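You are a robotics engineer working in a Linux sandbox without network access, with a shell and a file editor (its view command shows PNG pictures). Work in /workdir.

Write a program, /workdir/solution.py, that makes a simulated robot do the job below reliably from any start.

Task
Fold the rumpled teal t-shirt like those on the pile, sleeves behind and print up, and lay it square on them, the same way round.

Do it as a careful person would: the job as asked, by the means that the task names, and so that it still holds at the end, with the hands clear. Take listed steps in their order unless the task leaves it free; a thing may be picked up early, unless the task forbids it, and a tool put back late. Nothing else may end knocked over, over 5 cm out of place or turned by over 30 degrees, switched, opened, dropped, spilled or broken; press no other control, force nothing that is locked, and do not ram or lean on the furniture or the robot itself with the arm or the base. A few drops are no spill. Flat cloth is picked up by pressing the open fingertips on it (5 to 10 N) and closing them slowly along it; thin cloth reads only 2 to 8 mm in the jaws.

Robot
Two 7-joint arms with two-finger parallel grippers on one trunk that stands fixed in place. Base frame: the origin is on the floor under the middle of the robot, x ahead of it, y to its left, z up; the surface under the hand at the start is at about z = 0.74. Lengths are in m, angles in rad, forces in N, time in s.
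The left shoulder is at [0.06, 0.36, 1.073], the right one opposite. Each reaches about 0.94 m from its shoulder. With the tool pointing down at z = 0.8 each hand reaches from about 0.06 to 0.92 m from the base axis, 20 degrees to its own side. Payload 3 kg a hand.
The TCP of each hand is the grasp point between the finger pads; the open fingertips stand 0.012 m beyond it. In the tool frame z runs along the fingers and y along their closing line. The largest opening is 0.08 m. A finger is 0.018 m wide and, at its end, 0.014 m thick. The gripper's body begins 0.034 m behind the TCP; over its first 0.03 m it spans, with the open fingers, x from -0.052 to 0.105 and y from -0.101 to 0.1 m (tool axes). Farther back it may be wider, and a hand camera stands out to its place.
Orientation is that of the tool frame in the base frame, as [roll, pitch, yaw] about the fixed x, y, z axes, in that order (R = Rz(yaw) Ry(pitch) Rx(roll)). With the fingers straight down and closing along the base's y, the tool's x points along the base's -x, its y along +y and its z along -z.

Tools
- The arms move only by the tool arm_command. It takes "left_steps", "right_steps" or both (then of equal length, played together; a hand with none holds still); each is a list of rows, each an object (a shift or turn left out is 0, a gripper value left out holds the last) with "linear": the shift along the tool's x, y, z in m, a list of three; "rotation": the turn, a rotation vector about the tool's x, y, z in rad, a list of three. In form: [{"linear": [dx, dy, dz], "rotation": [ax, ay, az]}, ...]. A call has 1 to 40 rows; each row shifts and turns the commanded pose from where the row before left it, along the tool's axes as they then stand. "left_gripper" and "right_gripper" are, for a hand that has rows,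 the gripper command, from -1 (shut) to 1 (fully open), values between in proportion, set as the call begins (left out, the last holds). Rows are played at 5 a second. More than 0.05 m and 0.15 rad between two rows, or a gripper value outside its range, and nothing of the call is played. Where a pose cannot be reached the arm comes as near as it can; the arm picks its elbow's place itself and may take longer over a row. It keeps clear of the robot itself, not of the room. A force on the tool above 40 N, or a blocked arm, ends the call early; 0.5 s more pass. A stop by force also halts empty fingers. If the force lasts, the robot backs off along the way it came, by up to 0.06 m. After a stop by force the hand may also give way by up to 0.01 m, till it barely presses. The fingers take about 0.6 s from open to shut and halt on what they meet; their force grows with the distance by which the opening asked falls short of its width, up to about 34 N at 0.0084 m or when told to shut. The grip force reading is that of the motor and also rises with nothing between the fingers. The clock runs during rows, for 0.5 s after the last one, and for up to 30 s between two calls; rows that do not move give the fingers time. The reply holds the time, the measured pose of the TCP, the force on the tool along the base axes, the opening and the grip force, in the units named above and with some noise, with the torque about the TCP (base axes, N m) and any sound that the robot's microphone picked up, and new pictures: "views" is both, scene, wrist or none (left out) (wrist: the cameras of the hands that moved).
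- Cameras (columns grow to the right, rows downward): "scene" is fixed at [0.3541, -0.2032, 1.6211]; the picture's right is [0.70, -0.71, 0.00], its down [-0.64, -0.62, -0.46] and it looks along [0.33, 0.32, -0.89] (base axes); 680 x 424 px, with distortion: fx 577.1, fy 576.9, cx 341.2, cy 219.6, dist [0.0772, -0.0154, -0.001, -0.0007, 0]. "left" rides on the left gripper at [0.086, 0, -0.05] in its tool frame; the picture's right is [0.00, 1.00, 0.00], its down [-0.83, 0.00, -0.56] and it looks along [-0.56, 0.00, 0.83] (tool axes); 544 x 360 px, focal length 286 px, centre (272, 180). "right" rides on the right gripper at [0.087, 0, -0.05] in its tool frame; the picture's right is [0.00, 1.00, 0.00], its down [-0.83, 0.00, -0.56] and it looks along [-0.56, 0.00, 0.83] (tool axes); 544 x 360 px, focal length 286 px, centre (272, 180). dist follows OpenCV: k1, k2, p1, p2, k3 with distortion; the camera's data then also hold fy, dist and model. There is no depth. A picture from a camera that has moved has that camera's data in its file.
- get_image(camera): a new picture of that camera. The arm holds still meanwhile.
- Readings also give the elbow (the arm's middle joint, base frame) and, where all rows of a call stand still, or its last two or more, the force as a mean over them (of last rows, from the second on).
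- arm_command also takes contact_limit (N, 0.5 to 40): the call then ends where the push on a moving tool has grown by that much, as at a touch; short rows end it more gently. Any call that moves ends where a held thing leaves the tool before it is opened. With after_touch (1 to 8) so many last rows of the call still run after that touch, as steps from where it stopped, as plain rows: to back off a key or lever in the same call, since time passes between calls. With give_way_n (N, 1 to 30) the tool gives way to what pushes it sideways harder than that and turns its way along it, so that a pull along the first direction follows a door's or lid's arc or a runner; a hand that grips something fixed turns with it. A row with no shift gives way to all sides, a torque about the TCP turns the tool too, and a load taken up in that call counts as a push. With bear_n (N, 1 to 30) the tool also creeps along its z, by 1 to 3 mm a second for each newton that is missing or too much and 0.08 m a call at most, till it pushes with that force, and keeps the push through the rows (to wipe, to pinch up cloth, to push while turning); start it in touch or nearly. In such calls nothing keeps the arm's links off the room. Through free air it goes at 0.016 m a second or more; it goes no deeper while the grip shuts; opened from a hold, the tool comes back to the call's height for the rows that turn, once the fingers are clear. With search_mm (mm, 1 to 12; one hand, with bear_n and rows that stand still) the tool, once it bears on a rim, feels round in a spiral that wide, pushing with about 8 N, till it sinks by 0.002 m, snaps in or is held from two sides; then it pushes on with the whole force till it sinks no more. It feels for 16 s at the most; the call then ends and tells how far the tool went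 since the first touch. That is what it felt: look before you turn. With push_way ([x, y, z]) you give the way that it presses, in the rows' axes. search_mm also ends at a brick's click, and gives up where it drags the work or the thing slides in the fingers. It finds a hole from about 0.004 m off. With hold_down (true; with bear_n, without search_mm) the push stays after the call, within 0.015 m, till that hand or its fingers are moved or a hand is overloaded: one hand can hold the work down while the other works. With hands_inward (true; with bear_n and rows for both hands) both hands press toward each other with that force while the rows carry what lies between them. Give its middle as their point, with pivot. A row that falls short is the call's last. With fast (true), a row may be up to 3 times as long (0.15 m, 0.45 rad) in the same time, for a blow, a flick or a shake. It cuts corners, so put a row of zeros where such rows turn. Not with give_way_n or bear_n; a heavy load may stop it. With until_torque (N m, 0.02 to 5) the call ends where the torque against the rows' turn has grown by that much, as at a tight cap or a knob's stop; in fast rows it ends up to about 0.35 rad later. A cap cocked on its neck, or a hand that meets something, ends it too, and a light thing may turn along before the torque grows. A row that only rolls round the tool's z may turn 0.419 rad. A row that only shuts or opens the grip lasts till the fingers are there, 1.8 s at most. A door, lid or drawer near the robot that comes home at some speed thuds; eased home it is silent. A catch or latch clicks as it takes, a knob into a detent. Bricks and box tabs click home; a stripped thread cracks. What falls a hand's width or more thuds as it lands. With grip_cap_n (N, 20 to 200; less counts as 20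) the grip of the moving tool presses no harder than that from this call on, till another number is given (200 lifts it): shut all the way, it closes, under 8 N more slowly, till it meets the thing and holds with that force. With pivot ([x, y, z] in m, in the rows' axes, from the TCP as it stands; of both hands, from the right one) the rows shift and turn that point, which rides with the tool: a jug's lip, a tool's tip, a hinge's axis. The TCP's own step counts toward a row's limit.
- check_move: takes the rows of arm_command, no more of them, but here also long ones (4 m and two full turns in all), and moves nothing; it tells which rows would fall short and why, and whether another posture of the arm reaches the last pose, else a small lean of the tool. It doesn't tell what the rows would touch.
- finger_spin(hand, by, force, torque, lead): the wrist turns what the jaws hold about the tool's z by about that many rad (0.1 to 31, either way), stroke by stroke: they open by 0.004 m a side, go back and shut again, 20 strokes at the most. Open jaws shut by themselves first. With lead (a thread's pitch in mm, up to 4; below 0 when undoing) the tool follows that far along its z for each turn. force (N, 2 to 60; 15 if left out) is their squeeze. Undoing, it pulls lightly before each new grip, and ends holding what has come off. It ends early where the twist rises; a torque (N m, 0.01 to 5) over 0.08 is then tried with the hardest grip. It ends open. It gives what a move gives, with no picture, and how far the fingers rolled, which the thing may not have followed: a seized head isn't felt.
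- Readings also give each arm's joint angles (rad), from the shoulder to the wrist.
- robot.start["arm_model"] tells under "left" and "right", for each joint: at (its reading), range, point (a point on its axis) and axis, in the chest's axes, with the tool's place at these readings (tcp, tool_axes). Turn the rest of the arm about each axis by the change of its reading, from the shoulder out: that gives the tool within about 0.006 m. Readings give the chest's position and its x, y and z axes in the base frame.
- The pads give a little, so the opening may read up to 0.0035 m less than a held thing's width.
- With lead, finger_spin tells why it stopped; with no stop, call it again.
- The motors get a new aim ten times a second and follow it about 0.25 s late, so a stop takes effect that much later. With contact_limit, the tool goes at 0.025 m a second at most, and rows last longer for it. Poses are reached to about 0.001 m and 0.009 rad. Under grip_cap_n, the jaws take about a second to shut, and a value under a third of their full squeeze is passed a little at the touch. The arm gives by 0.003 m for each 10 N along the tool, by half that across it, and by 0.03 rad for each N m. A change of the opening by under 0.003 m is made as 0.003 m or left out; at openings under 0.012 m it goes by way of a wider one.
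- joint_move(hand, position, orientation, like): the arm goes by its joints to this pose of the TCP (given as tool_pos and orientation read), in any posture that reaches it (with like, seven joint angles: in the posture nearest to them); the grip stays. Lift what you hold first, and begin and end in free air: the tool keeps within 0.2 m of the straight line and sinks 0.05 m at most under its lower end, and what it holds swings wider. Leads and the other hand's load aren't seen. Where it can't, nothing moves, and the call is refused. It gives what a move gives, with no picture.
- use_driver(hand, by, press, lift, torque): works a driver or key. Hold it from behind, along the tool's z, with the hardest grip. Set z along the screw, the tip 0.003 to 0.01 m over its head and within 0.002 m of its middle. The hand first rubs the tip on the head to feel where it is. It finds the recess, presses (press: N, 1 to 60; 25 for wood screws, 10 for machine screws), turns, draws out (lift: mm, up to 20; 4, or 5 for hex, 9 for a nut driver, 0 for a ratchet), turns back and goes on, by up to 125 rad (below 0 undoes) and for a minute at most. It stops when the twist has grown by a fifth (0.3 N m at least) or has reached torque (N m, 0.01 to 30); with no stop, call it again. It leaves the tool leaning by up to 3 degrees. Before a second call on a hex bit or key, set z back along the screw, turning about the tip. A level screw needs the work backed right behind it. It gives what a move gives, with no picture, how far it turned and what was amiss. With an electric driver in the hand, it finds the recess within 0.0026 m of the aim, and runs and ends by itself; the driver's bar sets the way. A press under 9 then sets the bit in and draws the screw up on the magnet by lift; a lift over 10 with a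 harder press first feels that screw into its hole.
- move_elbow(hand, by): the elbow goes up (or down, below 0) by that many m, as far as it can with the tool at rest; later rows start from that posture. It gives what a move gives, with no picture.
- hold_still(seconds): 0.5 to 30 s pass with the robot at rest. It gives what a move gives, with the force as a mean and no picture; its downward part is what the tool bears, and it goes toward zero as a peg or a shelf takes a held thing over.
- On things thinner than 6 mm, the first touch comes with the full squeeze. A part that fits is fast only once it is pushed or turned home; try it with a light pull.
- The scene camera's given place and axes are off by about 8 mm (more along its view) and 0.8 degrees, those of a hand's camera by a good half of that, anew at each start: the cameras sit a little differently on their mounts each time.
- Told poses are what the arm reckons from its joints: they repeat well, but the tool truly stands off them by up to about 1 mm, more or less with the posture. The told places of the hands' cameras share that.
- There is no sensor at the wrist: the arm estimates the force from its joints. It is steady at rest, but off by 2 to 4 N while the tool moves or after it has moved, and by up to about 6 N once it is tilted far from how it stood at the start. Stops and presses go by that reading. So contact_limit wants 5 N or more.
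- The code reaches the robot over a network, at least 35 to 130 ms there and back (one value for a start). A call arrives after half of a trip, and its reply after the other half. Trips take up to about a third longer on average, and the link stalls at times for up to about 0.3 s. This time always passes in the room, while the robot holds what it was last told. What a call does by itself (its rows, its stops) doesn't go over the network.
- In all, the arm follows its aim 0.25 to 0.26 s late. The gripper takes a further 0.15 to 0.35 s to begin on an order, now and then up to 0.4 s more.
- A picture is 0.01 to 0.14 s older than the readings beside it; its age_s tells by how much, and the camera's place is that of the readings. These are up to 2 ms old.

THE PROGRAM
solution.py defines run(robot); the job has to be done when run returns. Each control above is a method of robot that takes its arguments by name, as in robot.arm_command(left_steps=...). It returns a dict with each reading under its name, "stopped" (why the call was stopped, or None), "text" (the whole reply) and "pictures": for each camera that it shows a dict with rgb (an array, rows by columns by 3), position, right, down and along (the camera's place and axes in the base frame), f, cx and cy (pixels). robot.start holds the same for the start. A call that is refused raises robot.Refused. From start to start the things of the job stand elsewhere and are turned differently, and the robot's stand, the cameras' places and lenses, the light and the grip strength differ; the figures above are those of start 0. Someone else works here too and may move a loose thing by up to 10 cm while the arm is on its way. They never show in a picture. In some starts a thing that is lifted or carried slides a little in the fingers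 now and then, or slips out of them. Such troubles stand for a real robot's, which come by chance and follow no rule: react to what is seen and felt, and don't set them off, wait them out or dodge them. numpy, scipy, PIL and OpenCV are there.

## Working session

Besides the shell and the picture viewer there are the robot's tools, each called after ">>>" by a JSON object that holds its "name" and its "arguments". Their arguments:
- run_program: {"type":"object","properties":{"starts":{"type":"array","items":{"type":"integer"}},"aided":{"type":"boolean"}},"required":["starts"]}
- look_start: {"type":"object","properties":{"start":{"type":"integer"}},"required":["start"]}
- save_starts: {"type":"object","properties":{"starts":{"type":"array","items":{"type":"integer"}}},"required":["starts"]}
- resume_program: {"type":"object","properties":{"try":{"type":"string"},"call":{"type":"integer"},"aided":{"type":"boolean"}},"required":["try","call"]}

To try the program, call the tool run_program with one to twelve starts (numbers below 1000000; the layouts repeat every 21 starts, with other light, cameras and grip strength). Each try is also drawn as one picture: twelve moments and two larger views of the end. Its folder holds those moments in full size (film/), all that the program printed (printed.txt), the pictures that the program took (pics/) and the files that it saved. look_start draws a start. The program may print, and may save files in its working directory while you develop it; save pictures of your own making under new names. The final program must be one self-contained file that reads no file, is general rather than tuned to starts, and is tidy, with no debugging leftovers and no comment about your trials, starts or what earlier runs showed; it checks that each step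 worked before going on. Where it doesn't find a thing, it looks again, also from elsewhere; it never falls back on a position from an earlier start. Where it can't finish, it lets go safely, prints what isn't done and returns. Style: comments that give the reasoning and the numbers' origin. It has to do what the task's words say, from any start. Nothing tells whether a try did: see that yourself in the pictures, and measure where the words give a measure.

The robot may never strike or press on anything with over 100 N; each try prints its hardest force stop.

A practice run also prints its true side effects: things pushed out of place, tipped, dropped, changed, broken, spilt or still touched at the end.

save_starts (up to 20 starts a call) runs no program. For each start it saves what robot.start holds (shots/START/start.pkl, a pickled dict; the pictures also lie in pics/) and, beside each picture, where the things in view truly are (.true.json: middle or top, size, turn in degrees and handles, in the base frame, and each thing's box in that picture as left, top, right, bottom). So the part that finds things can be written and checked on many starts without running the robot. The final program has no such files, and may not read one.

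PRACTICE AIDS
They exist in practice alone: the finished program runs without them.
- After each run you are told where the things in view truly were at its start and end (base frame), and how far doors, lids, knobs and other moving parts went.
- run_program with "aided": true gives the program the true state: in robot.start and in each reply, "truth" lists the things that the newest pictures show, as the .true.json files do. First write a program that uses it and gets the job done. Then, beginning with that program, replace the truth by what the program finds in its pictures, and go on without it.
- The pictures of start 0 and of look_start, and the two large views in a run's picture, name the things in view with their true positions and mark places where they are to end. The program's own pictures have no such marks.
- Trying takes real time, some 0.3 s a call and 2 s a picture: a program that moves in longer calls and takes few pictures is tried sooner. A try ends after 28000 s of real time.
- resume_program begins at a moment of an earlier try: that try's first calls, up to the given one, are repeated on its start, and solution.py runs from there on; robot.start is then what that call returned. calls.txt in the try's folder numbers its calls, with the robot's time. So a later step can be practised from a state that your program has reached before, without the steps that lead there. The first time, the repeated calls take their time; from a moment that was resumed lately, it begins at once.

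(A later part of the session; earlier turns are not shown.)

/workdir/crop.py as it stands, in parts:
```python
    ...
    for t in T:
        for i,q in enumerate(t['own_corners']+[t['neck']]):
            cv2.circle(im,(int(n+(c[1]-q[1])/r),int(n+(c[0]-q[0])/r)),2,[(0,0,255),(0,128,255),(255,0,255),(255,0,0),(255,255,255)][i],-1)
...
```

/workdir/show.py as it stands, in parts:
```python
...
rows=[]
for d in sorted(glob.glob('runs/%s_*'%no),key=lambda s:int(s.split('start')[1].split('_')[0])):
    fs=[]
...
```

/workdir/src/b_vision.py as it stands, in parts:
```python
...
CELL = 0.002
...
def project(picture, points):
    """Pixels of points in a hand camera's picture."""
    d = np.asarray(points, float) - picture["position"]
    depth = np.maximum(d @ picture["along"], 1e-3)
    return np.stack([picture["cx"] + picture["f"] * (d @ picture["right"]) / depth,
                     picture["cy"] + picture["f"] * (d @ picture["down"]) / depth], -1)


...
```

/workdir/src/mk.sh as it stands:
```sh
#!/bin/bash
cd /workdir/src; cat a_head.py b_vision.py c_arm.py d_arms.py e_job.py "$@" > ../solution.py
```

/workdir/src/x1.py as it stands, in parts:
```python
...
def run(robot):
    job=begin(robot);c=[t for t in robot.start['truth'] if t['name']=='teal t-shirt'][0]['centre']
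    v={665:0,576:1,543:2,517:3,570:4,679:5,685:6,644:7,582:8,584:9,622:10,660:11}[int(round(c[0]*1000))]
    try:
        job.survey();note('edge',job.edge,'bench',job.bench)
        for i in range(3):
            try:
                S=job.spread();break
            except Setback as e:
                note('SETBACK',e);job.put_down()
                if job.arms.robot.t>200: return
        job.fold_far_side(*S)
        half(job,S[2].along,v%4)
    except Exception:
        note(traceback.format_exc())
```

```bash
cd /workdir && cat > seq.py <<'E'
import sys,glob,os,pickle
os.chdir('/workdir')
for f in 'a_head b_vision'.split(): exec(open('src/%s.py'%f).read())
# seq.py runno scale glob [starts]: one row per start of the overview pictures
no,sc,pat=sys.argv[1],float(sys.argv[2]),sys.argv[3];only=sys.argv[4:]
rows=[]
for d in sorted(glob.glob('runs/%s_*'%no),key=lambda s:int(s.split('start')[1].split('_')[0])):
    if only and d.split('start')[1] not in only: continue
    row=[]
    for f in sorted(sum([glob.glob(d+'/'+p+'.pkl') for p in pat.split(',')],[])):
        D=pickle.load(open(f,'rb'));c=D['centre'];r=CELL/sc;n=int(0.23/r);m=int(0.3/r)
        X,Y=np.meshgrid(c[0]-0.02-r*np.arange(-n,n),c[1]-r*np.arange(-m,m),indexing='ij')
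        uv=project(D['pic'],np.stack([X,Y,np.full_like(X,0.744)],-1)).astype('f4')
        im=cv2.remap(D['pic']['rgb'],uv[...,0],uv[...,1],cv2.INTER_LINEAR)[...,::-1]
        im=np.ascontiguousarray((255*(im/255.)**0.65).astype('u1'))
        px=lambda q:(int(m+(c[1]-q[1])/r),int(n+(c[0]-0.02-q[0])/r))
        for t in D.get('truth') or []:
            if t['name']=='teal t-shirt':
                for i,q in enumerate(t['own_corners']+[t['neck']]): cv2.circle(im,px(q),2,[(0,0,255),(0,128,255),(255,0,255),(255,0,0),(255,255,255)][i],-1)
        for q in D['marks']: cv2.drawMarker(im,px(q),(0,255,255),cv2.MARKER_CROSS,7)
        cv2.putText(im,d[14:]+'/'+os.path.basename(f)[:7],(3,12),0,0.4,(0,0,0),1);row.append(im)
    if row: rows.append(row)
per=max(1,1980//rows[0][0].shape[1]);Z=np.zeros_like(rows[0][0])
if max(map(len,rows))*2<=per: rows=[sum([r+[Z]*(max(map(len,rows))-len(r)) for r in rows],[])];per-=per%1
rows=[r[i:i+per] for r in rows for i in range(0,len(r),per)];n=max(map(len,rows))
cv2.imwrite('m.png',np.vstack([np.hstack(r+[Z]*(n-len(r))) for r in rows]))
E
python3 seq.py 011 0.72 '*spread_l,*half_l' 0 2 3 6 10 11 12 17 18; for s in 0 2 3 17; do echo == $s; grep -v "^[0-9]* t=\|pose" runs/011_start$s/log.txt | cut -c1-190; done; grep -h "stopped" runs/011_*/log.txt | grep -v "lay " | cut -c1-250
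```

```text
== 0
/workdir/runs/011_start0
cal right 6 [ 0.1 -0.   0.4 -0.4 -1.2  0.3 -0.1  0.2  0.3 -0.1  0.2  0.1  0.2  2.   1.2 -1.4  0.1  1.2  0.6 -0.  -0. ] [ 0.63  -0.32   0.776]
cal left 4 [ 0.1  0.1  0.3 -0.3 -0.3  0.4  0.1 -0.3  1.  -0.2  0.9  0.7  0.6  0.5  0.5 -0.  -0. ] [ 0.63  -0.319  0.776]
edge 0.434 bench [0.469 0.081]
fit 0.092 0.0429 0.2494 0.0
span 0.4382 0.4956 [-0.6, -3.4, -0.2] [0.8, 1.3, -2.3]
fit 0.0047 0.0833 0.0168 0.0
span 0.3727 0.3919 [1.7, -2.4, -1.2] [2.3, 2.9, -0.1]
fit 0.0063 0.0057 0.0219 0.0011
span 0.3709 0.3922 [-1.2, -3.4, 0.0] [2.3, 2.2, -0.4]
fit 0.0146 0.0316 0.0856 0.0
span 0.3817 0.4907 [0.0, -6.6, -0.3] [1.2, 6.6, -2.6]
fit 0.0288 0.0286 0.0341 0.0
span 0.4294 0.4969 [-2.2, -2.9, -0.7] [1.1, 1.2, -1.6]
fit 0.0063 0.0416 0.2611 0.0
span 0.3582 0.3945 [-2.1, -2.3, -1.4] [2.1, 2.4, 0.0]
SETBACK the shirt would not lie flat
== 2
/workdir/runs/011_start2
cal right 6 [-0.2 -0.4  0.8 -0.8 -0.2  0.2 -0.7  0.5 -0.4 -0.1  1.5  0.5  0.5 -0.6  0.4  0.1  1.2  1.9  0.1  0.1  0.1] [ 0.624 -0.352  0.781]
cal left 4 [ 0.2 -0.4 -0.1  0.9 -0.2 -0.2  0.1 -0.   0.4  0.1  0.3 -1.3 -0.   0.8  0.   0.1 -0. ] [ 0.62  -0.353  0.775]
edge 0.43 bench [0.465 0.06 ]
fit 0.086 0.0887 0.2657 0.0
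span 0.394 0.4927 [0.4, -3.7, -1.2] [-1.0, 1.7, -2.5]
SETBACK the cloth slipped from the left hand
fit 0.0792 0.0606 0.3241 0.0
span 0.4673 0.4921 [1.3, -1.5, 1.3] [-1.3, 2.7, -0.8]
fit 0.004 0.0812 0.0154 0.0009
span 0.3667 0.3939 [-0.6, -2.5, 0.7] [1.3, 4.4, -0.3]
fit 0.0105 0.0036 0.0224 0.0
near [-0.123 -0.074] 0.0162
span 0.3671 0.3943 [-0.1, -1.7, -0.8] [-0.3, 1.6, -0.8]
fit 0.0082 0.0323 0.0844 0.0
span 0.3493 0.3928 [1.0, -0.1, 1.8] [-0.4, 2.1, -3.2]
fit 0.0082 0.0048 0.0062 0.0
near [-0.152 -0.064] 0.0077
span 0.375 0.3944 [1.3, -0.6, 1.4] [1.9, 3.2, -2.2]
fit 0.0081 0.0403 0.0527 0.0
span 0.3473 0.3907 [0.2, -2.5, 0.0] [0.2, 2.5, -1.8]
SETBACK the shirt would not lie flat
== 3
/workdir/runs/011_start3
cal right 5 [-1.1 -0.2 -0.1  0.5  3.6 -0.3 -0.9  0.4  1.  -0.3  0.3  1.   0.3  0.2  1.1 -0.9  0.3  0.1 -0.1] [ 0.491 -0.253  0.774]
cal left 5 [-0.4 -0.6 -0.3 -0.3  0.4  0.1  1.1 -0.2 -0.7  0.8  1.3 -0.   0.3  0.1  1.4  0.4  0.3  0.1 -0. ] [ 0.492 -0.252  0.777]
edge 0.332 bench [0.39 0.14]
fit 0.0895 0.0418 0.212 0.0
span 0.3917 0.4901 [-1.1, -5.1, -1.1] [-2.5, 3.3, 1.1]
fit 0.0061 0.0406 0.0467 0.0
span 0.3531 0.395 [-0.5, -2.1, 0.0] [-1.5, 1.6, 2.2]
fit 0.0238 0.0046 0.0656 0.0016
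span 0.4558 0.4937 [-0.6, -0.9, -0.4] [-1.1, 0.2, -0.6]
fit 0.0054 0.0588 0.0307 0.0039
span 0.3677 0.3885 [0.0, -0.8, -0.2] [-0.2, 0.6, 1.5]
fit 0.0088 0.0031 0.0211 0.0
near [-0.154 -0.072] 0.0067
span 0.3712 0.3925 [-0.3, -1.5, 0.1] [-0.4, -1.8, 0.3]
fit 0.0084 0.0062 0.0324 0.0002
near [-0.101 -0.078] 0.0046
strip [0.442 0.168] 0.9343 0
packet [0.229 0.172] 0.9011 0
== 17
/workdir/runs/011_start17
cal right 6 [-0.8 -0.4  0.3 -1.2  0.8  1.1 -0.9  1.   0.3 -0.5  1.4 -0.1 -0.4 -0.3  1.9  0.1  2.4  0.4  0.2  0.1 -0. ] [ 0.556 -0.438  0.777]
cal left 3 [ 0.2  0.3 -0.3 -0.2 -0.1  0.1 -0.5  1.2  0.9 -0.6 -0.6 -0.1  0.2  0.   0. ] [ 0.559 -0.438  0.778]
edge 0.336 bench [0.38 0.06]
fit 0.0921 0.0425 0.2428 0.0
SETBACK the cloth slipped from the left hand
fit 0.1073 0.0876 0.1869 0.0
span 0.4593 0.4948 [-1.2, -1.7, 0.1] [1.7, 1.0, -1.0]
fit 0.0049 0.0491 0.017 0.0
span 0.375 0.3915 [-1.7, -2.2, -0.1] [2.0, 0.3, -3.3]
fit 0.0083 0.0045 0.0267 0.0017
span 0.3605 0.3914 [-1.0, -3.3, -1.1] [-0.1, 0.7, -0.2]
fit 0.0067 0.006 0.0414 0.0
near [-0.095 -0.084] 0.0034
strip [0.435 0.178] 0.9478 0
Traceback (most recent call last):
  File "solution.py", line 853, in run
    half(job,S[2].along,v%4)
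    ~~~~^^^^^^^^^^^^^^^^^^^^
  File "solution.py", line 831, in half
    arms.pinch(W,swing=0.8)
    ~~~~~~~~~~^^^^^^^^^^^^^
  File "solution.py", line 812, in pinch
    try: return _pinch(s,wishes,*a,**k)
                ~~~~~~^^^^^^^^^^^^^^^^^
  File "solution.py", line 440, in pinch
    raise Setback("the fingers missed the cloth")
<run_path>.Setback: the fingers missed the cloth

62 t=144.5 shake_out/pinch_lowest L [0.665 0.153 0.813] w0.0 g19 fz1 R [ 0.421 -0.56   1.06 ] w79.7 g0 fz1 stopped in row 4 (left hand): the held thing left the tool; the commanded pose is now the measured one r13
54 t=128.2 pinch/set_jaws L [0.403 0.318 0.758] w11.3 g2 fz6 R [ 0.397 -0.155  0.754] w12.0 g0 fz3 stopped in row 1 (left hand): the held thing left the tool; the commanded pose is now the measured one r25
31 t=57.4 shake_out/pinch_lowest L [ 0.669 -0.168  0.796] w0.0 g26 fz-1 R [ 0.42 -0.56  1.06] w80.0 g0 fz-2 stopped in row 4 (left hand): the held thing left the tool; the commanded pose is now the measured one r16
```

View /workdir/m.png

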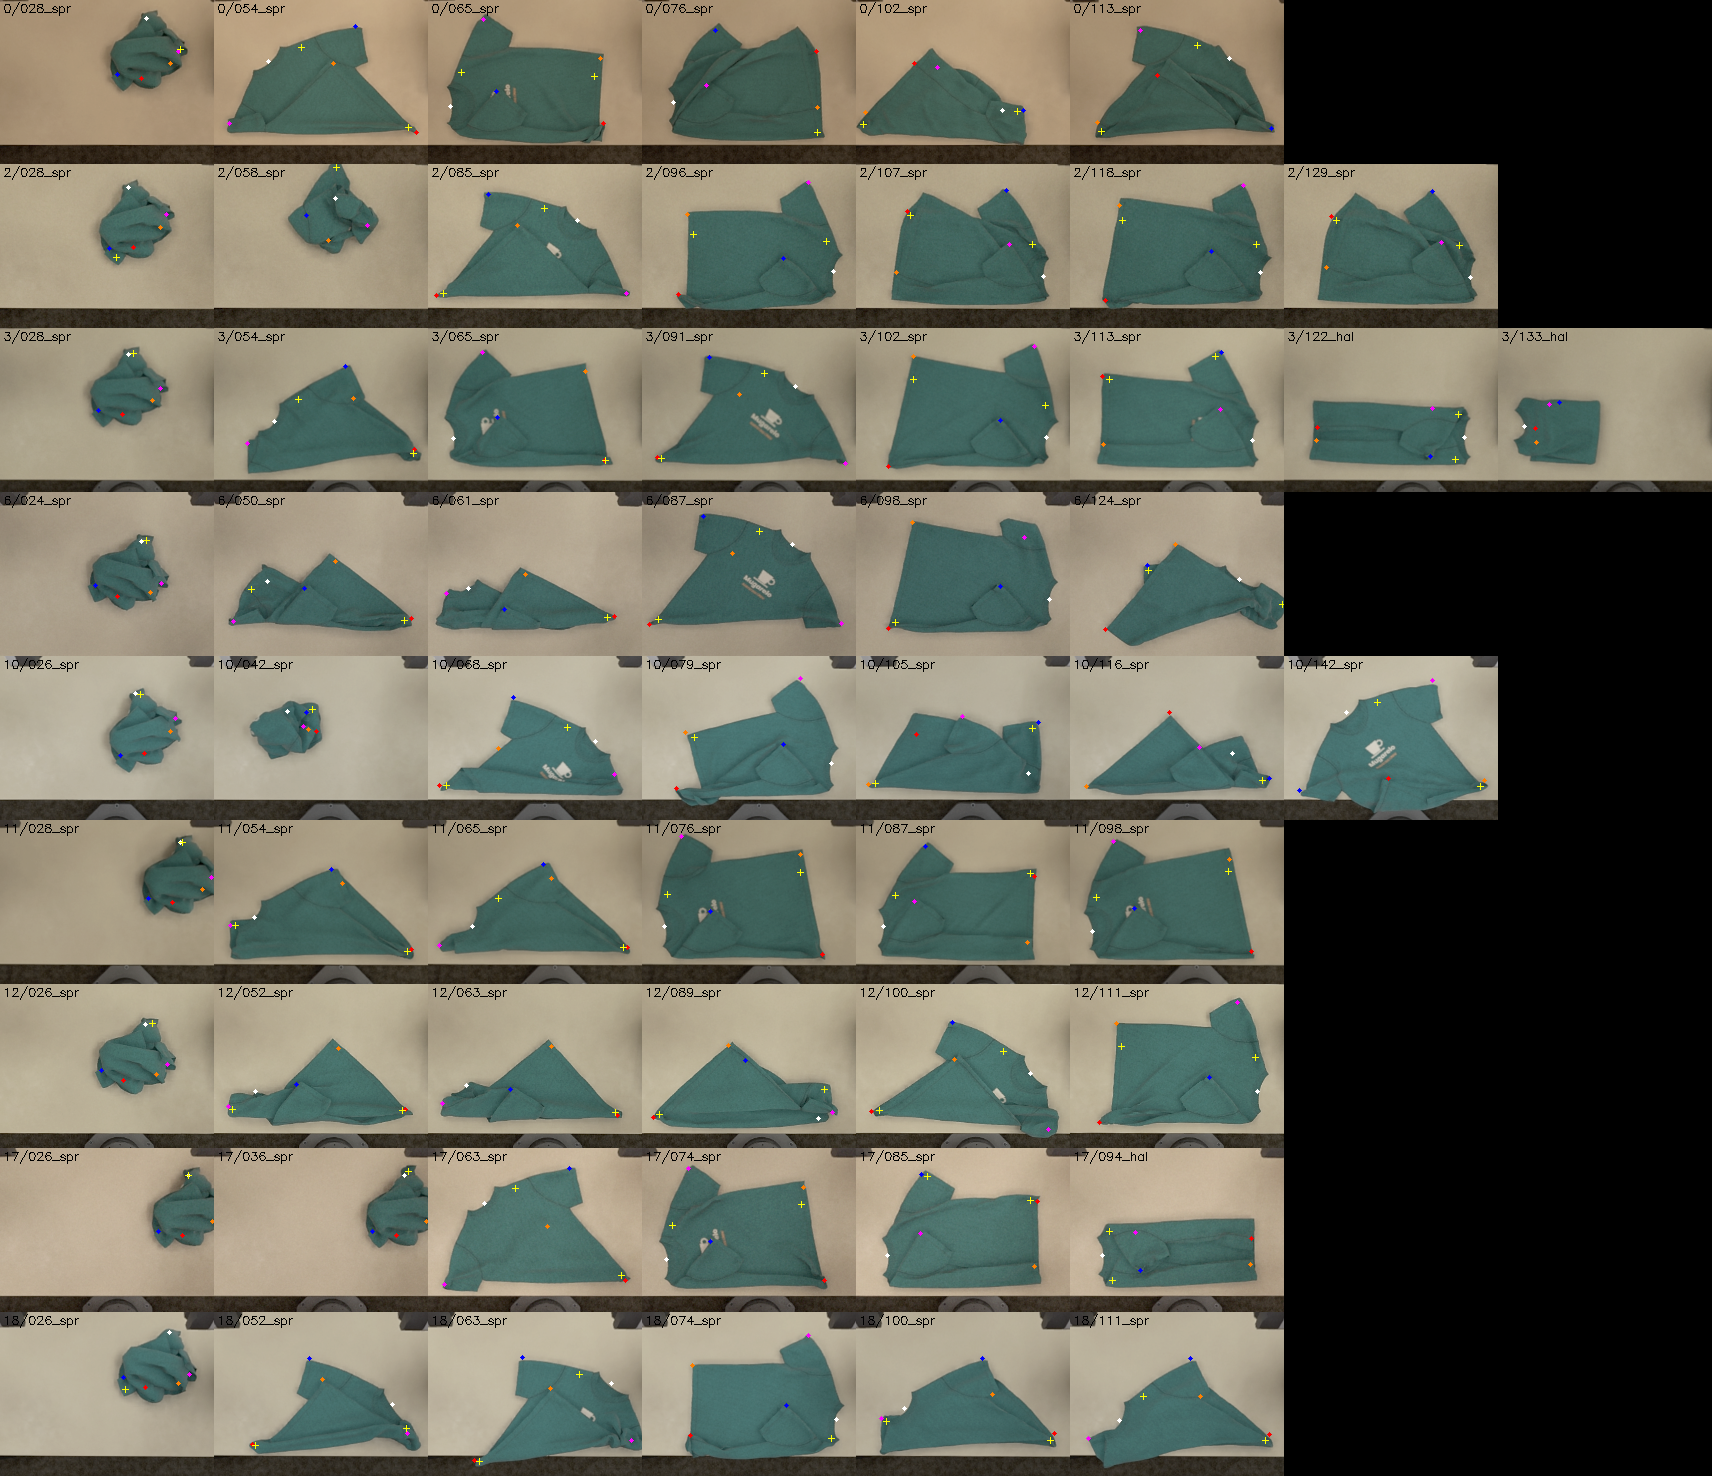

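```bash
cd /workdir; cat src/a_head.py src/b_vision.py
```

```text
"""Fold the rumpled t-shirt like those on the pile and lay it on them."""
import itertools

import cv2
import numpy as np
from scipy import ndimage
from scipy.optimize import least_squares
from scipy.spatial.transform import Rotation

HANDS = ("left", "right")
SIDE = {"left": 1, "right": -1}
OTHER = {"left": "right", "right": "left"}

TABLE = 0.74
PILE_TOP = TABLE + 0.042            # two folded shirts of 21 mm
PILE_SIZE = np.array([0.213, 0.176])  # outline of a folded shirt: length, width


class Setback(Exception):
    """A step did not come out as planned; the shirt has to be looked at anew."""


# ---------------------------------------------------------------- plane geometry

def wrap(a):
    return (a + np.pi) % (2 * np.pi) - np.pi


def unit(v):
    return np.asarray(v, float) / np.linalg.norm(v)


def way(a):
    return np.array([np.cos(a), np.sin(a)])


def angle(v):
    return np.arctan2(v[1], v[0])


def across(v):
    """v turned a quarter to the left."""
    return np.array([-v[1], v[0]])


def at(p, z):
    return np.array([p[0], p[1], z])


class Frame:
    """A place in the table's plane with two unit axes, which may be mirrored."""

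    def __init__(self, origin, heading, mirror=1):
        self.origin, self.heading, self.mirror = np.asarray(origin, float), heading, mirror
        self.along = way(heading)
        self.aside = mirror * across(self.along)

    def world(self, local):
        return self.origin + np.asarray(local) @ [self.along, self.aside]

    def local(self, points):
        return (np.asarray(points)[..., :2] - self.origin) @ np.transpose([self.along, self.aside])

    def beyond(self, points, size):
        """How far points lie outside a rectangle of that size round the origin."""
        return (np.abs(self.local(points)) - size / 2).max(-1)


# ---------------------------------------------------------------- pictures

# Pictures are redrawn as maps of the table: rows run towards the robot, columns to its right.
CELL = 0.002
MAP_CORNER = np.array([1.2, 0.95])
MAP = MAP_CORNER - CELL * np.stack(np.mgrid[:550, :900], -1)


def project(picture, points):
    """Pixels of points in a hand camera's picture."""
    d = np.asarray(points, float) - picture["position"]
    depth = np.maximum(d @ picture["along"], 1e-3)
    return np.stack([picture["cx"] + picture["f"] * (d @ picture["right"]) / depth,
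                     picture["cy"] + picture["f"] * (d @ picture["down"]) / depth], -1)


def redraw(picture, z):
    """The picture as a map of the level z, black where the camera does not look."""
    pixels = project(picture, np.dstack([MAP, np.full(MAP.shape[:2], z)])).astype("f4")
    return cv2.remap(picture["rgb"].astype("f4"), pixels[..., 0], pixels[..., 1], cv2.INTER_LINEAR)


def teal(image):
    """Green against red is 0.3 on the cloth, and 0 or less on table, floor and robot."""
    red, green, _ = cv2.split(cv2.GaussianBlur(image, (0, 0), 0.8))
    return (green - red) / (green + red + 12) > 0.09


def regions(mask, least):
    """The connected parts of a mask of at least that area (m²), largest first."""
    labels, count = ndimage.label(mask)
    areas = np.bincount(labels.ravel(), minlength=count + 1)[1:] * CELL ** 2
    return [labels == i + 1 for i in np.argsort(-areas) if areas[i] >= least]


def cloth_and_print(image):
    """Masks of all cloth, and of what it encloses that is brighter than itself."""
    plain = ndimage.binary_opening(teal(image))
    cloth = ndimage.binary_fill_holes(plain)
    red = image[..., 0]
    return cloth, cloth & ~plain & (red > 1.5 * np.median(red[plain]) if plain.any() else False)


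def edge_distance(mask):
    """A function for the distance of points from the mask's edge, negative inside."""
    field = CELL * (cv2.distanceTransform((~mask).astype("u1"), cv2.DIST_L2, 5)
                    - cv2.distanceTransform(mask.astype("u1"), cv2.DIST_L2, 5))
    return lambda points: ndimage.map_coordinates(
        field, np.moveaxis((MAP_CORNER - points) / CELL, -1, 0), order=1, mode="nearest")


def rim(mask):
    """The points along the outline of a mask, in order."""
    contours, _ = cv2.findContours(mask.astype("u1"), cv2.RETR_EXTERNAL, cv2.CHAIN_APPROX_NONE)
    column, row = max(contours, key=len)[:, 0].T
    return MAP[row, column]


def trace(corners, step=0.008):
    """Points along a line through these corners."""
    corners = np.asarray(corners, float)
    run = np.r_[0, np.cumsum(np.linalg.norm(np.diff(corners, axis=0), axis=1))]
    marks = np.linspace(0, run[-1], int(run[-1] / step) + 1)
    return np.stack([np.interp(marks, run, c) for c in corners.T], -1)


def settle(distance, outline, frame):
    """Shift and turn a frame till an outline given in it lies on the mask's edge.

    Returns the new frame and the outline's distances from the edge."""
    middle = outline.mean(0)

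    def moved(x):
        turned = Frame((0, 0), frame.heading + x[2], frame.mirror)
        return Frame(frame.world(middle) + x[:2] - turned.world(middle), turned.heading, frame.mirror)

    # Misfits over 3 mm count for less and less, so a hidden stretch does not pull.
    fit = least_squares(lambda x: np.r_[distance(moved(x).world(outline)), 0.05 * x[:2], 0.01 * x[2]],
                        np.zeros(3), loss="cauchy", f_scale=0.003, x_scale=[1, 1, 8])
    return moved(fit.x), fit.fun[:-3]


# The outline of a folded shirt, from its middle towards the collar and to its side: the
# shoulders slope, the collar's corners stand highest. Its print lies 45 mm below the middle.
FOLDED = trace([(0.097, 0), (0.106, 0.048), (0.088, 0.086), (-0.1, 0.084), (-0.106, 0.07),
                (-0.106, -0.07), (-0.1, -0.084), (0.088, -0.086), (0.106, -0.048), (0.097, 0)])
PRINT_BELOW = 0.045


def print_marks(image):
    """The middles of all prints in a map, each weighted by its brightness."""
    _, ink = cloth_and_print(image)
    marks = []
    for patch in regions(ndimage.binary_dilation(ink, iterations=5), 0.003):
        red = image[..., 0][patch]
        weight = np.maximum(red - np.percentile(red, 25) * 1.25, 0)
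        marks.append(weight @ MAP[patch] / weight.sum())
    return marks


def find_folded(picture, z):
    """Frames of all folded shirts that show their print, the best fitting first."""
    image = redraw(picture, z)
    distance = edge_distance(cloth_and_print(image)[0])
    found = []
    for mark in print_marks(image):
        guesses = [Frame(mark + PRINT_BELOW * way(a), a) for a in np.arange(0, 2 * np.pi, 0.05)]
        guess = min(guesses, key=lambda f: np.minimum(np.abs(distance(f.world(FOLDED))), 0.02).mean())
        frame, gaps = settle(distance, FOLDED, guess)
        if np.mean(np.abs(gaps) < 0.008) > 0.6 and gaps.max() < 0.02:
            found.append((np.abs(gaps).mean(), frame))
    return [frame for _, frame in sorted(found, key=lambda f: f[0])]


# Half the flat shirt's outline, measured in pictures: from the middle of the hem towards
# the collar, and towards one side.
LENGTH, HALF_WIDTH = 0.44, 0.154
SLEEVE_TIP = np.array([0.335, 0.25])
YOKE = trace([(0.44, -0.048), (0.428, -0.02), (0.428, 0.02), (0.44, 0.048), (0.431, 0.06),
              (0.397, 0.155), SLEEVE_TIP, (0.283, 0.215)])
UNDERARM = trace([(0.283, 0.215), (0.258, 0.198), (0.272, 0.16), (0.2, 0.157)])
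FLANK = trace([(0.2, 0.157), (0, HALF_WIDTH), (0, 0.06)])


def find_side(mask):
    """Look for one side of the shirt lying flat: neck, shoulder, sleeve and flank.

    Returns the frames that fit the yoke and the flank, each with its misfits."""
    distance = edge_distance(mask)
    outline = np.vstack([YOKE, UNDERARM, FLANK[:20]])[::2]
    tips = rim(mask)[::2]
    guesses = []
    for mirror, heading in itertools.product((1, -1), np.arange(0, 2 * np.pi, 0.07)):
        turned = Frame((0, 0), heading, mirror)
        gaps = distance(tips[:, None] + turned.world(outline - SLEEVE_TIP))
        # Other cloth may hide an edge, but no edge can lie on the bare table.
        cost = np.where(gaps > 0, gaps, np.minimum(-gaps, 0.012)).mean(1)
        guesses.append((cost.min(), Frame(tips[cost.argmin()] - turned.world(SLEEVE_TIP), heading, mirror)))
    fits = [settle(distance, YOKE, f) for _, f in sorted(guesses, key=lambda g: g[0])[:4]]
    yoke = min(fits, key=lambda fit: np.abs(fit[1]).mean())
    return yoke, settle(distance, FLANK, yoke[0])
```

```bash
cd /workdir; cat src/c_arm.py src/d_arms.py
```

```text
# ---------------------------------------------------------------- the arms' geometry
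#
# A pose is [x, y, z, heading, lean x, lean y]. The heading points from the hand's camera to
# its fingers, and the jaws close across it; the lean tips the fingers that way from straight
# down. The functions here take whole arrays of poses.

def shoulder(hand):
    return np.array([0.06, 0.36 * SIDE[hand], 1.073])


def tool_axes(poses):
    poses = np.asarray(poses, float)
    none = np.zeros(poses.shape[:-1])
    lean = Rotation.from_rotvec(np.stack([poses[..., 5], -poses[..., 4], none], -1))
    spin = Rotation.from_rotvec(np.stack([none, none, poses[..., 3]], -1))
    return (lean * spin).as_matrix() @ np.diag([-1.0, 1.0, -1.0])


def usual(hand, heading):
    """The same heading within the wrist's range, whose middle points 0.8 rad inwards."""
    return wrap(heading + 0.8 * SIDE[hand]) - 0.8 * SIDE[hand]


def dot(a, b):
    return (a * b).sum(-1, keepdims=True)


def wrist(hand, poses, axes):
    """The wrist lies 0.207 m behind the TCP and 0.088 m off the tool's axis (arm model)."""
    z = axes[..., 2]
    knuckle = poses[..., :3] - 0.207 * z
    back = shoulder(hand) - knuckle
    back -= dot(back, z) * z
    return knuckle + 0.088 * back / np.sqrt(dot(back, back))


def overreach(hand, poses):
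    """By about how many metres poses are out of reach; negative within it."""
    poses = np.asarray(poses, float)
    axes = tool_axes(poses)
    too_far = np.linalg.norm(wrist(hand, poses, axes) - shoulder(hand), axis=-1) - 0.70
    out = poses[..., :2] - shoulder(hand)[:2]
    radius = np.linalg.norm(out, axis=-1)
    # The last joint turns the heading 1.8 rad outwards and 3.35 rad inwards from straight out.
    outwards = SIDE[hand] * (poses[..., 3] - np.arctan2(out[..., 1], out[..., 0]))
    twisted = 0.1 * np.maximum(outwards - 1.8, -3.35 - outwards)
    # Close to the shoulder the elbow cannot fold enough to point the fingers outwards.
    lean = dot(axes[..., :2, 2], out)[..., 0] / radius
    cramped = 0.2 * (lean - 1.3 * (radius - 0.25) - 1.2 * np.maximum(0, poses[..., 2] - 0.9))
    return np.max([too_far, twisted, cramped], axis=0)


# The lowest corners of the gripper's body and camera, in the tool's axes.
UNDERSIDE = np.array([(x, s * y, -0.034) for x, y in ((0.105, 0.025), (0.03, 0.1), (-0.03, 0.1), (-0.052, 0.04))
                      for s in (1, -1)])
# Balls that cover gripper, camera and flange: place in the tool's axes, and radius.
HAND_BALLS = np.array([(0, -0.07, -0.07, 0.036), (0, -0.035, -0.07, 0.036), (0, 0, -0.07, 0.04),
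                       (0, 0.035, -0.07, 0.036), (0, 0.07, -0.07, 0.036), (0.08, 0, -0.06, 0.032),
                       (0, 0, -0.13, 0.055), (0, 0, -0.19, 0.052), (0, 0, -0.25, 0.048)])
BALL_RADII = np.r_[HAND_BALLS[:, 3], [0.065] * 5]


def in_base(poses, axes, points):
    return poses[..., None, :3] + np.einsum("...ij,nj->...ni", axes, points)


def arm_balls(hand, poses):
    """Middles of balls that cover the hand and the forearm, with the elbow up."""
    axes = tool_axes(poses)
    joint = wrist(hand, poses, axes)
    span = np.linalg.norm(joint - shoulder(hand), axis=-1, keepdims=True)
    out = (joint - shoulder(hand)) / span
    up = [0, 0, 1] - out[..., 2:] * out
    foot = (0.327 ** 2 - 0.393 ** 2 + span ** 2) / (2 * span)  # upper arm and forearm
    elbow = shoulder(hand) + foot * out + up * np.sqrt(np.maximum(0.327 ** 2 - foot ** 2, 0) / dot(up, up))
    forearm = np.stack([joint + t * (elbow - joint) for t in (0, 0.15, 0.3, 0.5, 0.75)], -2)
    return np.concatenate([in_base(poses, axes, HAND_BALLS[:, :3]), forearm], -2)


def arm_gaps(left, right):
    """The gap between the arms for each pair out of two lists of poses."""
    a, b = arm_balls("left", left).astype("f4"), arm_balls("right", right).astype("f4")
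    gaps = np.linalg.norm(a[:, None, :, None] - b[None, :, None, :], axis=-1)
    return (gaps - BALL_RADII[:, None] - BALL_RADII).min((2, 3))


def tip_height(lean):
    """How far the fingertips (12 mm beyond the TCP, 18 mm wide) reach below the TCP."""
    return 0.012 * np.cos(lean) + 0.009 * np.abs(np.sin(lean))


# ---------------------------------------------------------------- driving the arms

class Arms:
    """Both arms with their jaws and cameras."""

    def __init__(self, robot):
        self.robot, self.reading = robot, robot.start
        self.aim = {}        # commanded places of hands that rest on something
        self.holding = set()
        self.pile = None
        self.mount_error = {hand: np.zeros(6) for hand in HANDS}

    def place(self, hand):
        return np.array(self.reading[hand + "_tool_pos"], float)

    def axes(self, hand):
        return Rotation.from_euler("xyz", self.reading[hand + "_orientation"]).as_matrix()

    def pose(self, hand):
        axes = self.axes(hand)
        lean = axes[:2, 2] / np.sinc(np.arccos(np.clip(-axes[2, 2], -1, 1)) / np.pi)
        upright = Rotation.from_rotvec([-lean[1], lean[0], 0]).apply(axes[:, 1])
        return np.r_[self.place(hand), usual(hand, angle(upright) - np.pi / 2), lean]

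    def shifted(self, hand, by):
        return self.pose(hand) + np.r_[by, 0, 0, 0]

    # -- choosing how to hold the hands

    def options(self, hand, point, heading, swing, pinching=False):
        """Poses at a point, with headings up to swing from the one wished, and their faults.

        For a pinch the hand may be turned right round, the point is on the surface, and the
        hand leans only so that both fingertips stay level."""
        turns = np.linspace(-swing, swing, 2 * int(np.ceil(swing / 0.2)) + 1)
        if pinching:
            rows = [(*(point[:2] - 0.006 * np.sin(lean) * way(h)), point[2] + tip_height(lean) + 0.0005,
                     h, *(lean * way(h)), abs(turn))
                    for turn, flip, lean in itertools.product(turns, (0, np.pi), np.arange(-0.6, 0.41, 0.1))
                    for h in [usual(hand, heading + turn + flip)]]
        else:
            leans = [(0, 0)] + [r * way(a) for r in np.arange(0.15, 1.1, 0.15) for a in np.arange(12) * np.pi / 6]
            rows = [(*point, heading + turn, *lean, abs(turn)) for turn in turns for lean in leans]
        poses, turned = np.array(rows)[:, :6], np.array(rows)[:, 6]
        corners = in_base(poses, tool_axes(poses), UNDERSIDE)
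        floor = np.full(corners.shape[:2], TABLE + 0.012)
        if self.pile:
            floor[self.pile.beyond(corners, PILE_SIZE) < 0.025] = PILE_TOP + 0.003
        faults = np.maximum(overreach(hand, poses), 0) + np.maximum((floor - corners[..., 2]).max(1), 0)
        # A centimetre of fault outweighs any lean, turn or twist of the wrist.
        costs = (100 * faults + 0.3 * turned + 0.3 * np.linalg.norm(poses[:, 4:], axis=1)
                 + 0.03 * np.abs(poses[:, 3] + 0.8 * SIDE[hand]))
        return poses, costs, faults

    def choose(self, wishes, swing=0.4, pinching=False):
        """The best poses for {hand: (point, heading)}, and by how much they fall short."""
        found = {hand: self.options(hand, *wish, swing, pinching) for hand, wish in wishes.items()}
        best = {hand: np.argsort(costs)[:120] for hand, (_, costs, _) in found.items()}
        picks, crowding = {hand: order[0] for hand, order in best.items()}, 0
        if len(found) == 2:
            crowded = np.maximum(0.04 - arm_gaps(*(found[h][0][best[h]] for h in HANDS)), 0)
            total = 30 * crowded + np.add.outer(*(found[h][1][best[h]] for h in HANDS))
            pair = np.unravel_index(total.argmin(), total.shape)
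            picks, crowding = {h: best[h][i] for h, i in zip(HANDS, pair)}, crowded[pair] - 0.02
        return ({hand: found[hand][0][i] for hand, i in picks.items()},
                max(crowding, *(found[hand][2][i] for hand, i in picks.items())))

    def through(self, stages, swing=0.4):
        """Poses for a list of {hand: point}, each with about the heading the hand has now."""
        return [self.choose({hand: (point, self.pose(hand)[3]) for hand, point in stage.items()}, swing)[0]
                for stage in stages]

    # -- moving

    def command(self, **arguments):
        self.reading = self.robot.arm_command(**arguments)
        for hand in list(self.holding):
            if self.reading[hand + "_width"] < 0.0007:  # empty jaws read 0, cloth 2 mm or more
                self.holding.discard(hand)
                raise Setback(f"the cloth slipped from the {hand} hand")
        return self.reading["stopped"]

    def move(self, stages, step=0.045, jaws=None, touching=False, **limits):
        """Go straight from each {hand: pose} to the next. Returns True if a limit ended it."""
        hands = [hand for hand in HANDS if any(hand in stage for stage in stages)]
        now = {hand: np.r_[self.aim.pop(hand, self.place(hand)), self.pose(hand)[3:]] for hand in hands}
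        axes = {hand: self.axes(hand) for hand in hands}
        rows = {hand: [] for hand in hands}
        for stage in stages:
            change = {hand: stage.get(hand, now[hand]) - now[hand] for hand in hands}
            count = int(max(max(np.linalg.norm(c[:3]) / step, np.linalg.norm(c[3:]) / 0.125)
                            for c in change.values())) + 1
            for hand, _ in itertools.product(hands, range(count)):
                now[hand] = now[hand] + change[hand] / count
                turn = Rotation.from_matrix(axes[hand].T @ tool_axes(now[hand])).as_rotvec()
                turn /= max(1, np.linalg.norm(turn) / 0.148)
                rows[hand].append({"linear": (axes[hand].T @ change[hand][:3] / count).tolist(),
                                   "rotation": turn.tolist()})
                axes[hand] = axes[hand] @ Rotation.from_rotvec(turn).as_matrix()
        for first in range(0, len(rows[hands[0]]), 40):
            arguments = {hand + "_steps": rows[hand][first:first + 40] for hand in hands}
            if jaws is not None:
                arguments.update({hand + "_gripper": jaws / 0.04 - 1 for hand in hands})
            stopped = self.command(**arguments, **limits)
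            if stopped and limits:
                return True
            if stopped:
                raise Setback(stopped)
        if touching:
            self.aim.update({hand: now[hand][:3] for hand in hands})
        if max(np.linalg.norm(self.place(hand) - now[hand][:3]) for hand in hands) > 0.025:
            raise Setback("an arm fell short of its goal")
        return False

    def set_jaws(self, hands, opening):
        # Rows that barely move, since a row that stands still waits for the slowly closing jaws.
        arguments = {}
        for hand in hands:
            arguments[hand + "_steps"] = [{"linear": [0.0002 * sign, 0, 0]} for sign in (1, -1)]
            arguments[hand + "_gripper"] = opening / 0.04 - 1
        self.command(**arguments)

    def pinch(self, wishes, swing=0.4, opening=0.03, clear=0.07):
        """Press the open fingertips on the cloth at {hand: (point, heading)} and close them."""
        poses, fault = self.choose({hand: (at(p, TABLE) if len(p) == 2 else p, heading)
                                    for hand, (p, heading) in wishes.items()}, swing, pinching=True)
        if fault > 0.012:
            raise Setback("the cloth is out of reach")
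        # The steps shrink towards the table, as the arm overshoots a sudden stop. The cloth's
        # own thickness then gives the 5 to 10 N of pressure.
        self.move([{hand: pose + [0, 0, above, 0, 0, 0] for hand, pose in poses.items()}
                   for above in (clear, 0.022, 0.009, 0.003, 0)], jaws=opening, touching=True)
        self.set_jaws(poses, 0.013)  # gather the cloth first, then squeeze it
        self.set_jaws(poses, 0)
        caught = {hand for hand in poses if self.reading[hand + "_width"] > 0.001}
        self.holding |= caught
        if caught != set(poses):
            raise Setback("the fingers missed the cloth")

    def release(self, hands, opening=0.03, rise=0.07):
        hands = list(hands)
        self.holding -= set(hands)
        self.set_jaws(hands, opening)
        self.move([{hand: self.shifted(hand, [0, 0, rise]) for hand in hands}])

    # -- cameras

    def raw_picture(self, hand):
        return self.robot.get_image(camera=hand)["pictures"][hand]

    def picture(self, hand):
        return remounted(self.raw_picture(hand), self.mount_error[hand])


def remounted(picture, error):
    """The picture with its camera shifted and turned by error, given in the camera's axes."""
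    axes = np.transpose([picture["right"], picture["down"], picture["along"]])
    right, down, along = (axes @ Rotation.from_rotvec(error[3:]).as_matrix()).T
    return {**picture, "position": picture["position"] + axes @ error[:3],
            "right": right, "down": down, "along": along}


def camera_pose(target, heading, lean, distance, off_centre=(0, 0)):
    """The pose from which a hand's camera sees the target that far off its axis (tangents)."""
    pose = np.r_[0, 0, 0, heading, lean * way(heading)]
    right, down = off_centre
    ray = unit([-0.56 - 0.83 * down, right, 0.83 - 0.56 * down])  # the camera's axes in the tool's
    pose[:3] = target - tool_axes(pose) @ ([0.086, 0, -0.05] + distance * ray)
    return pose


def parked(hand):
    return np.array([0.42, 0.56 * SIDE[hand], 1.06, -0.5 * SIDE[hand], 0, 0])
```

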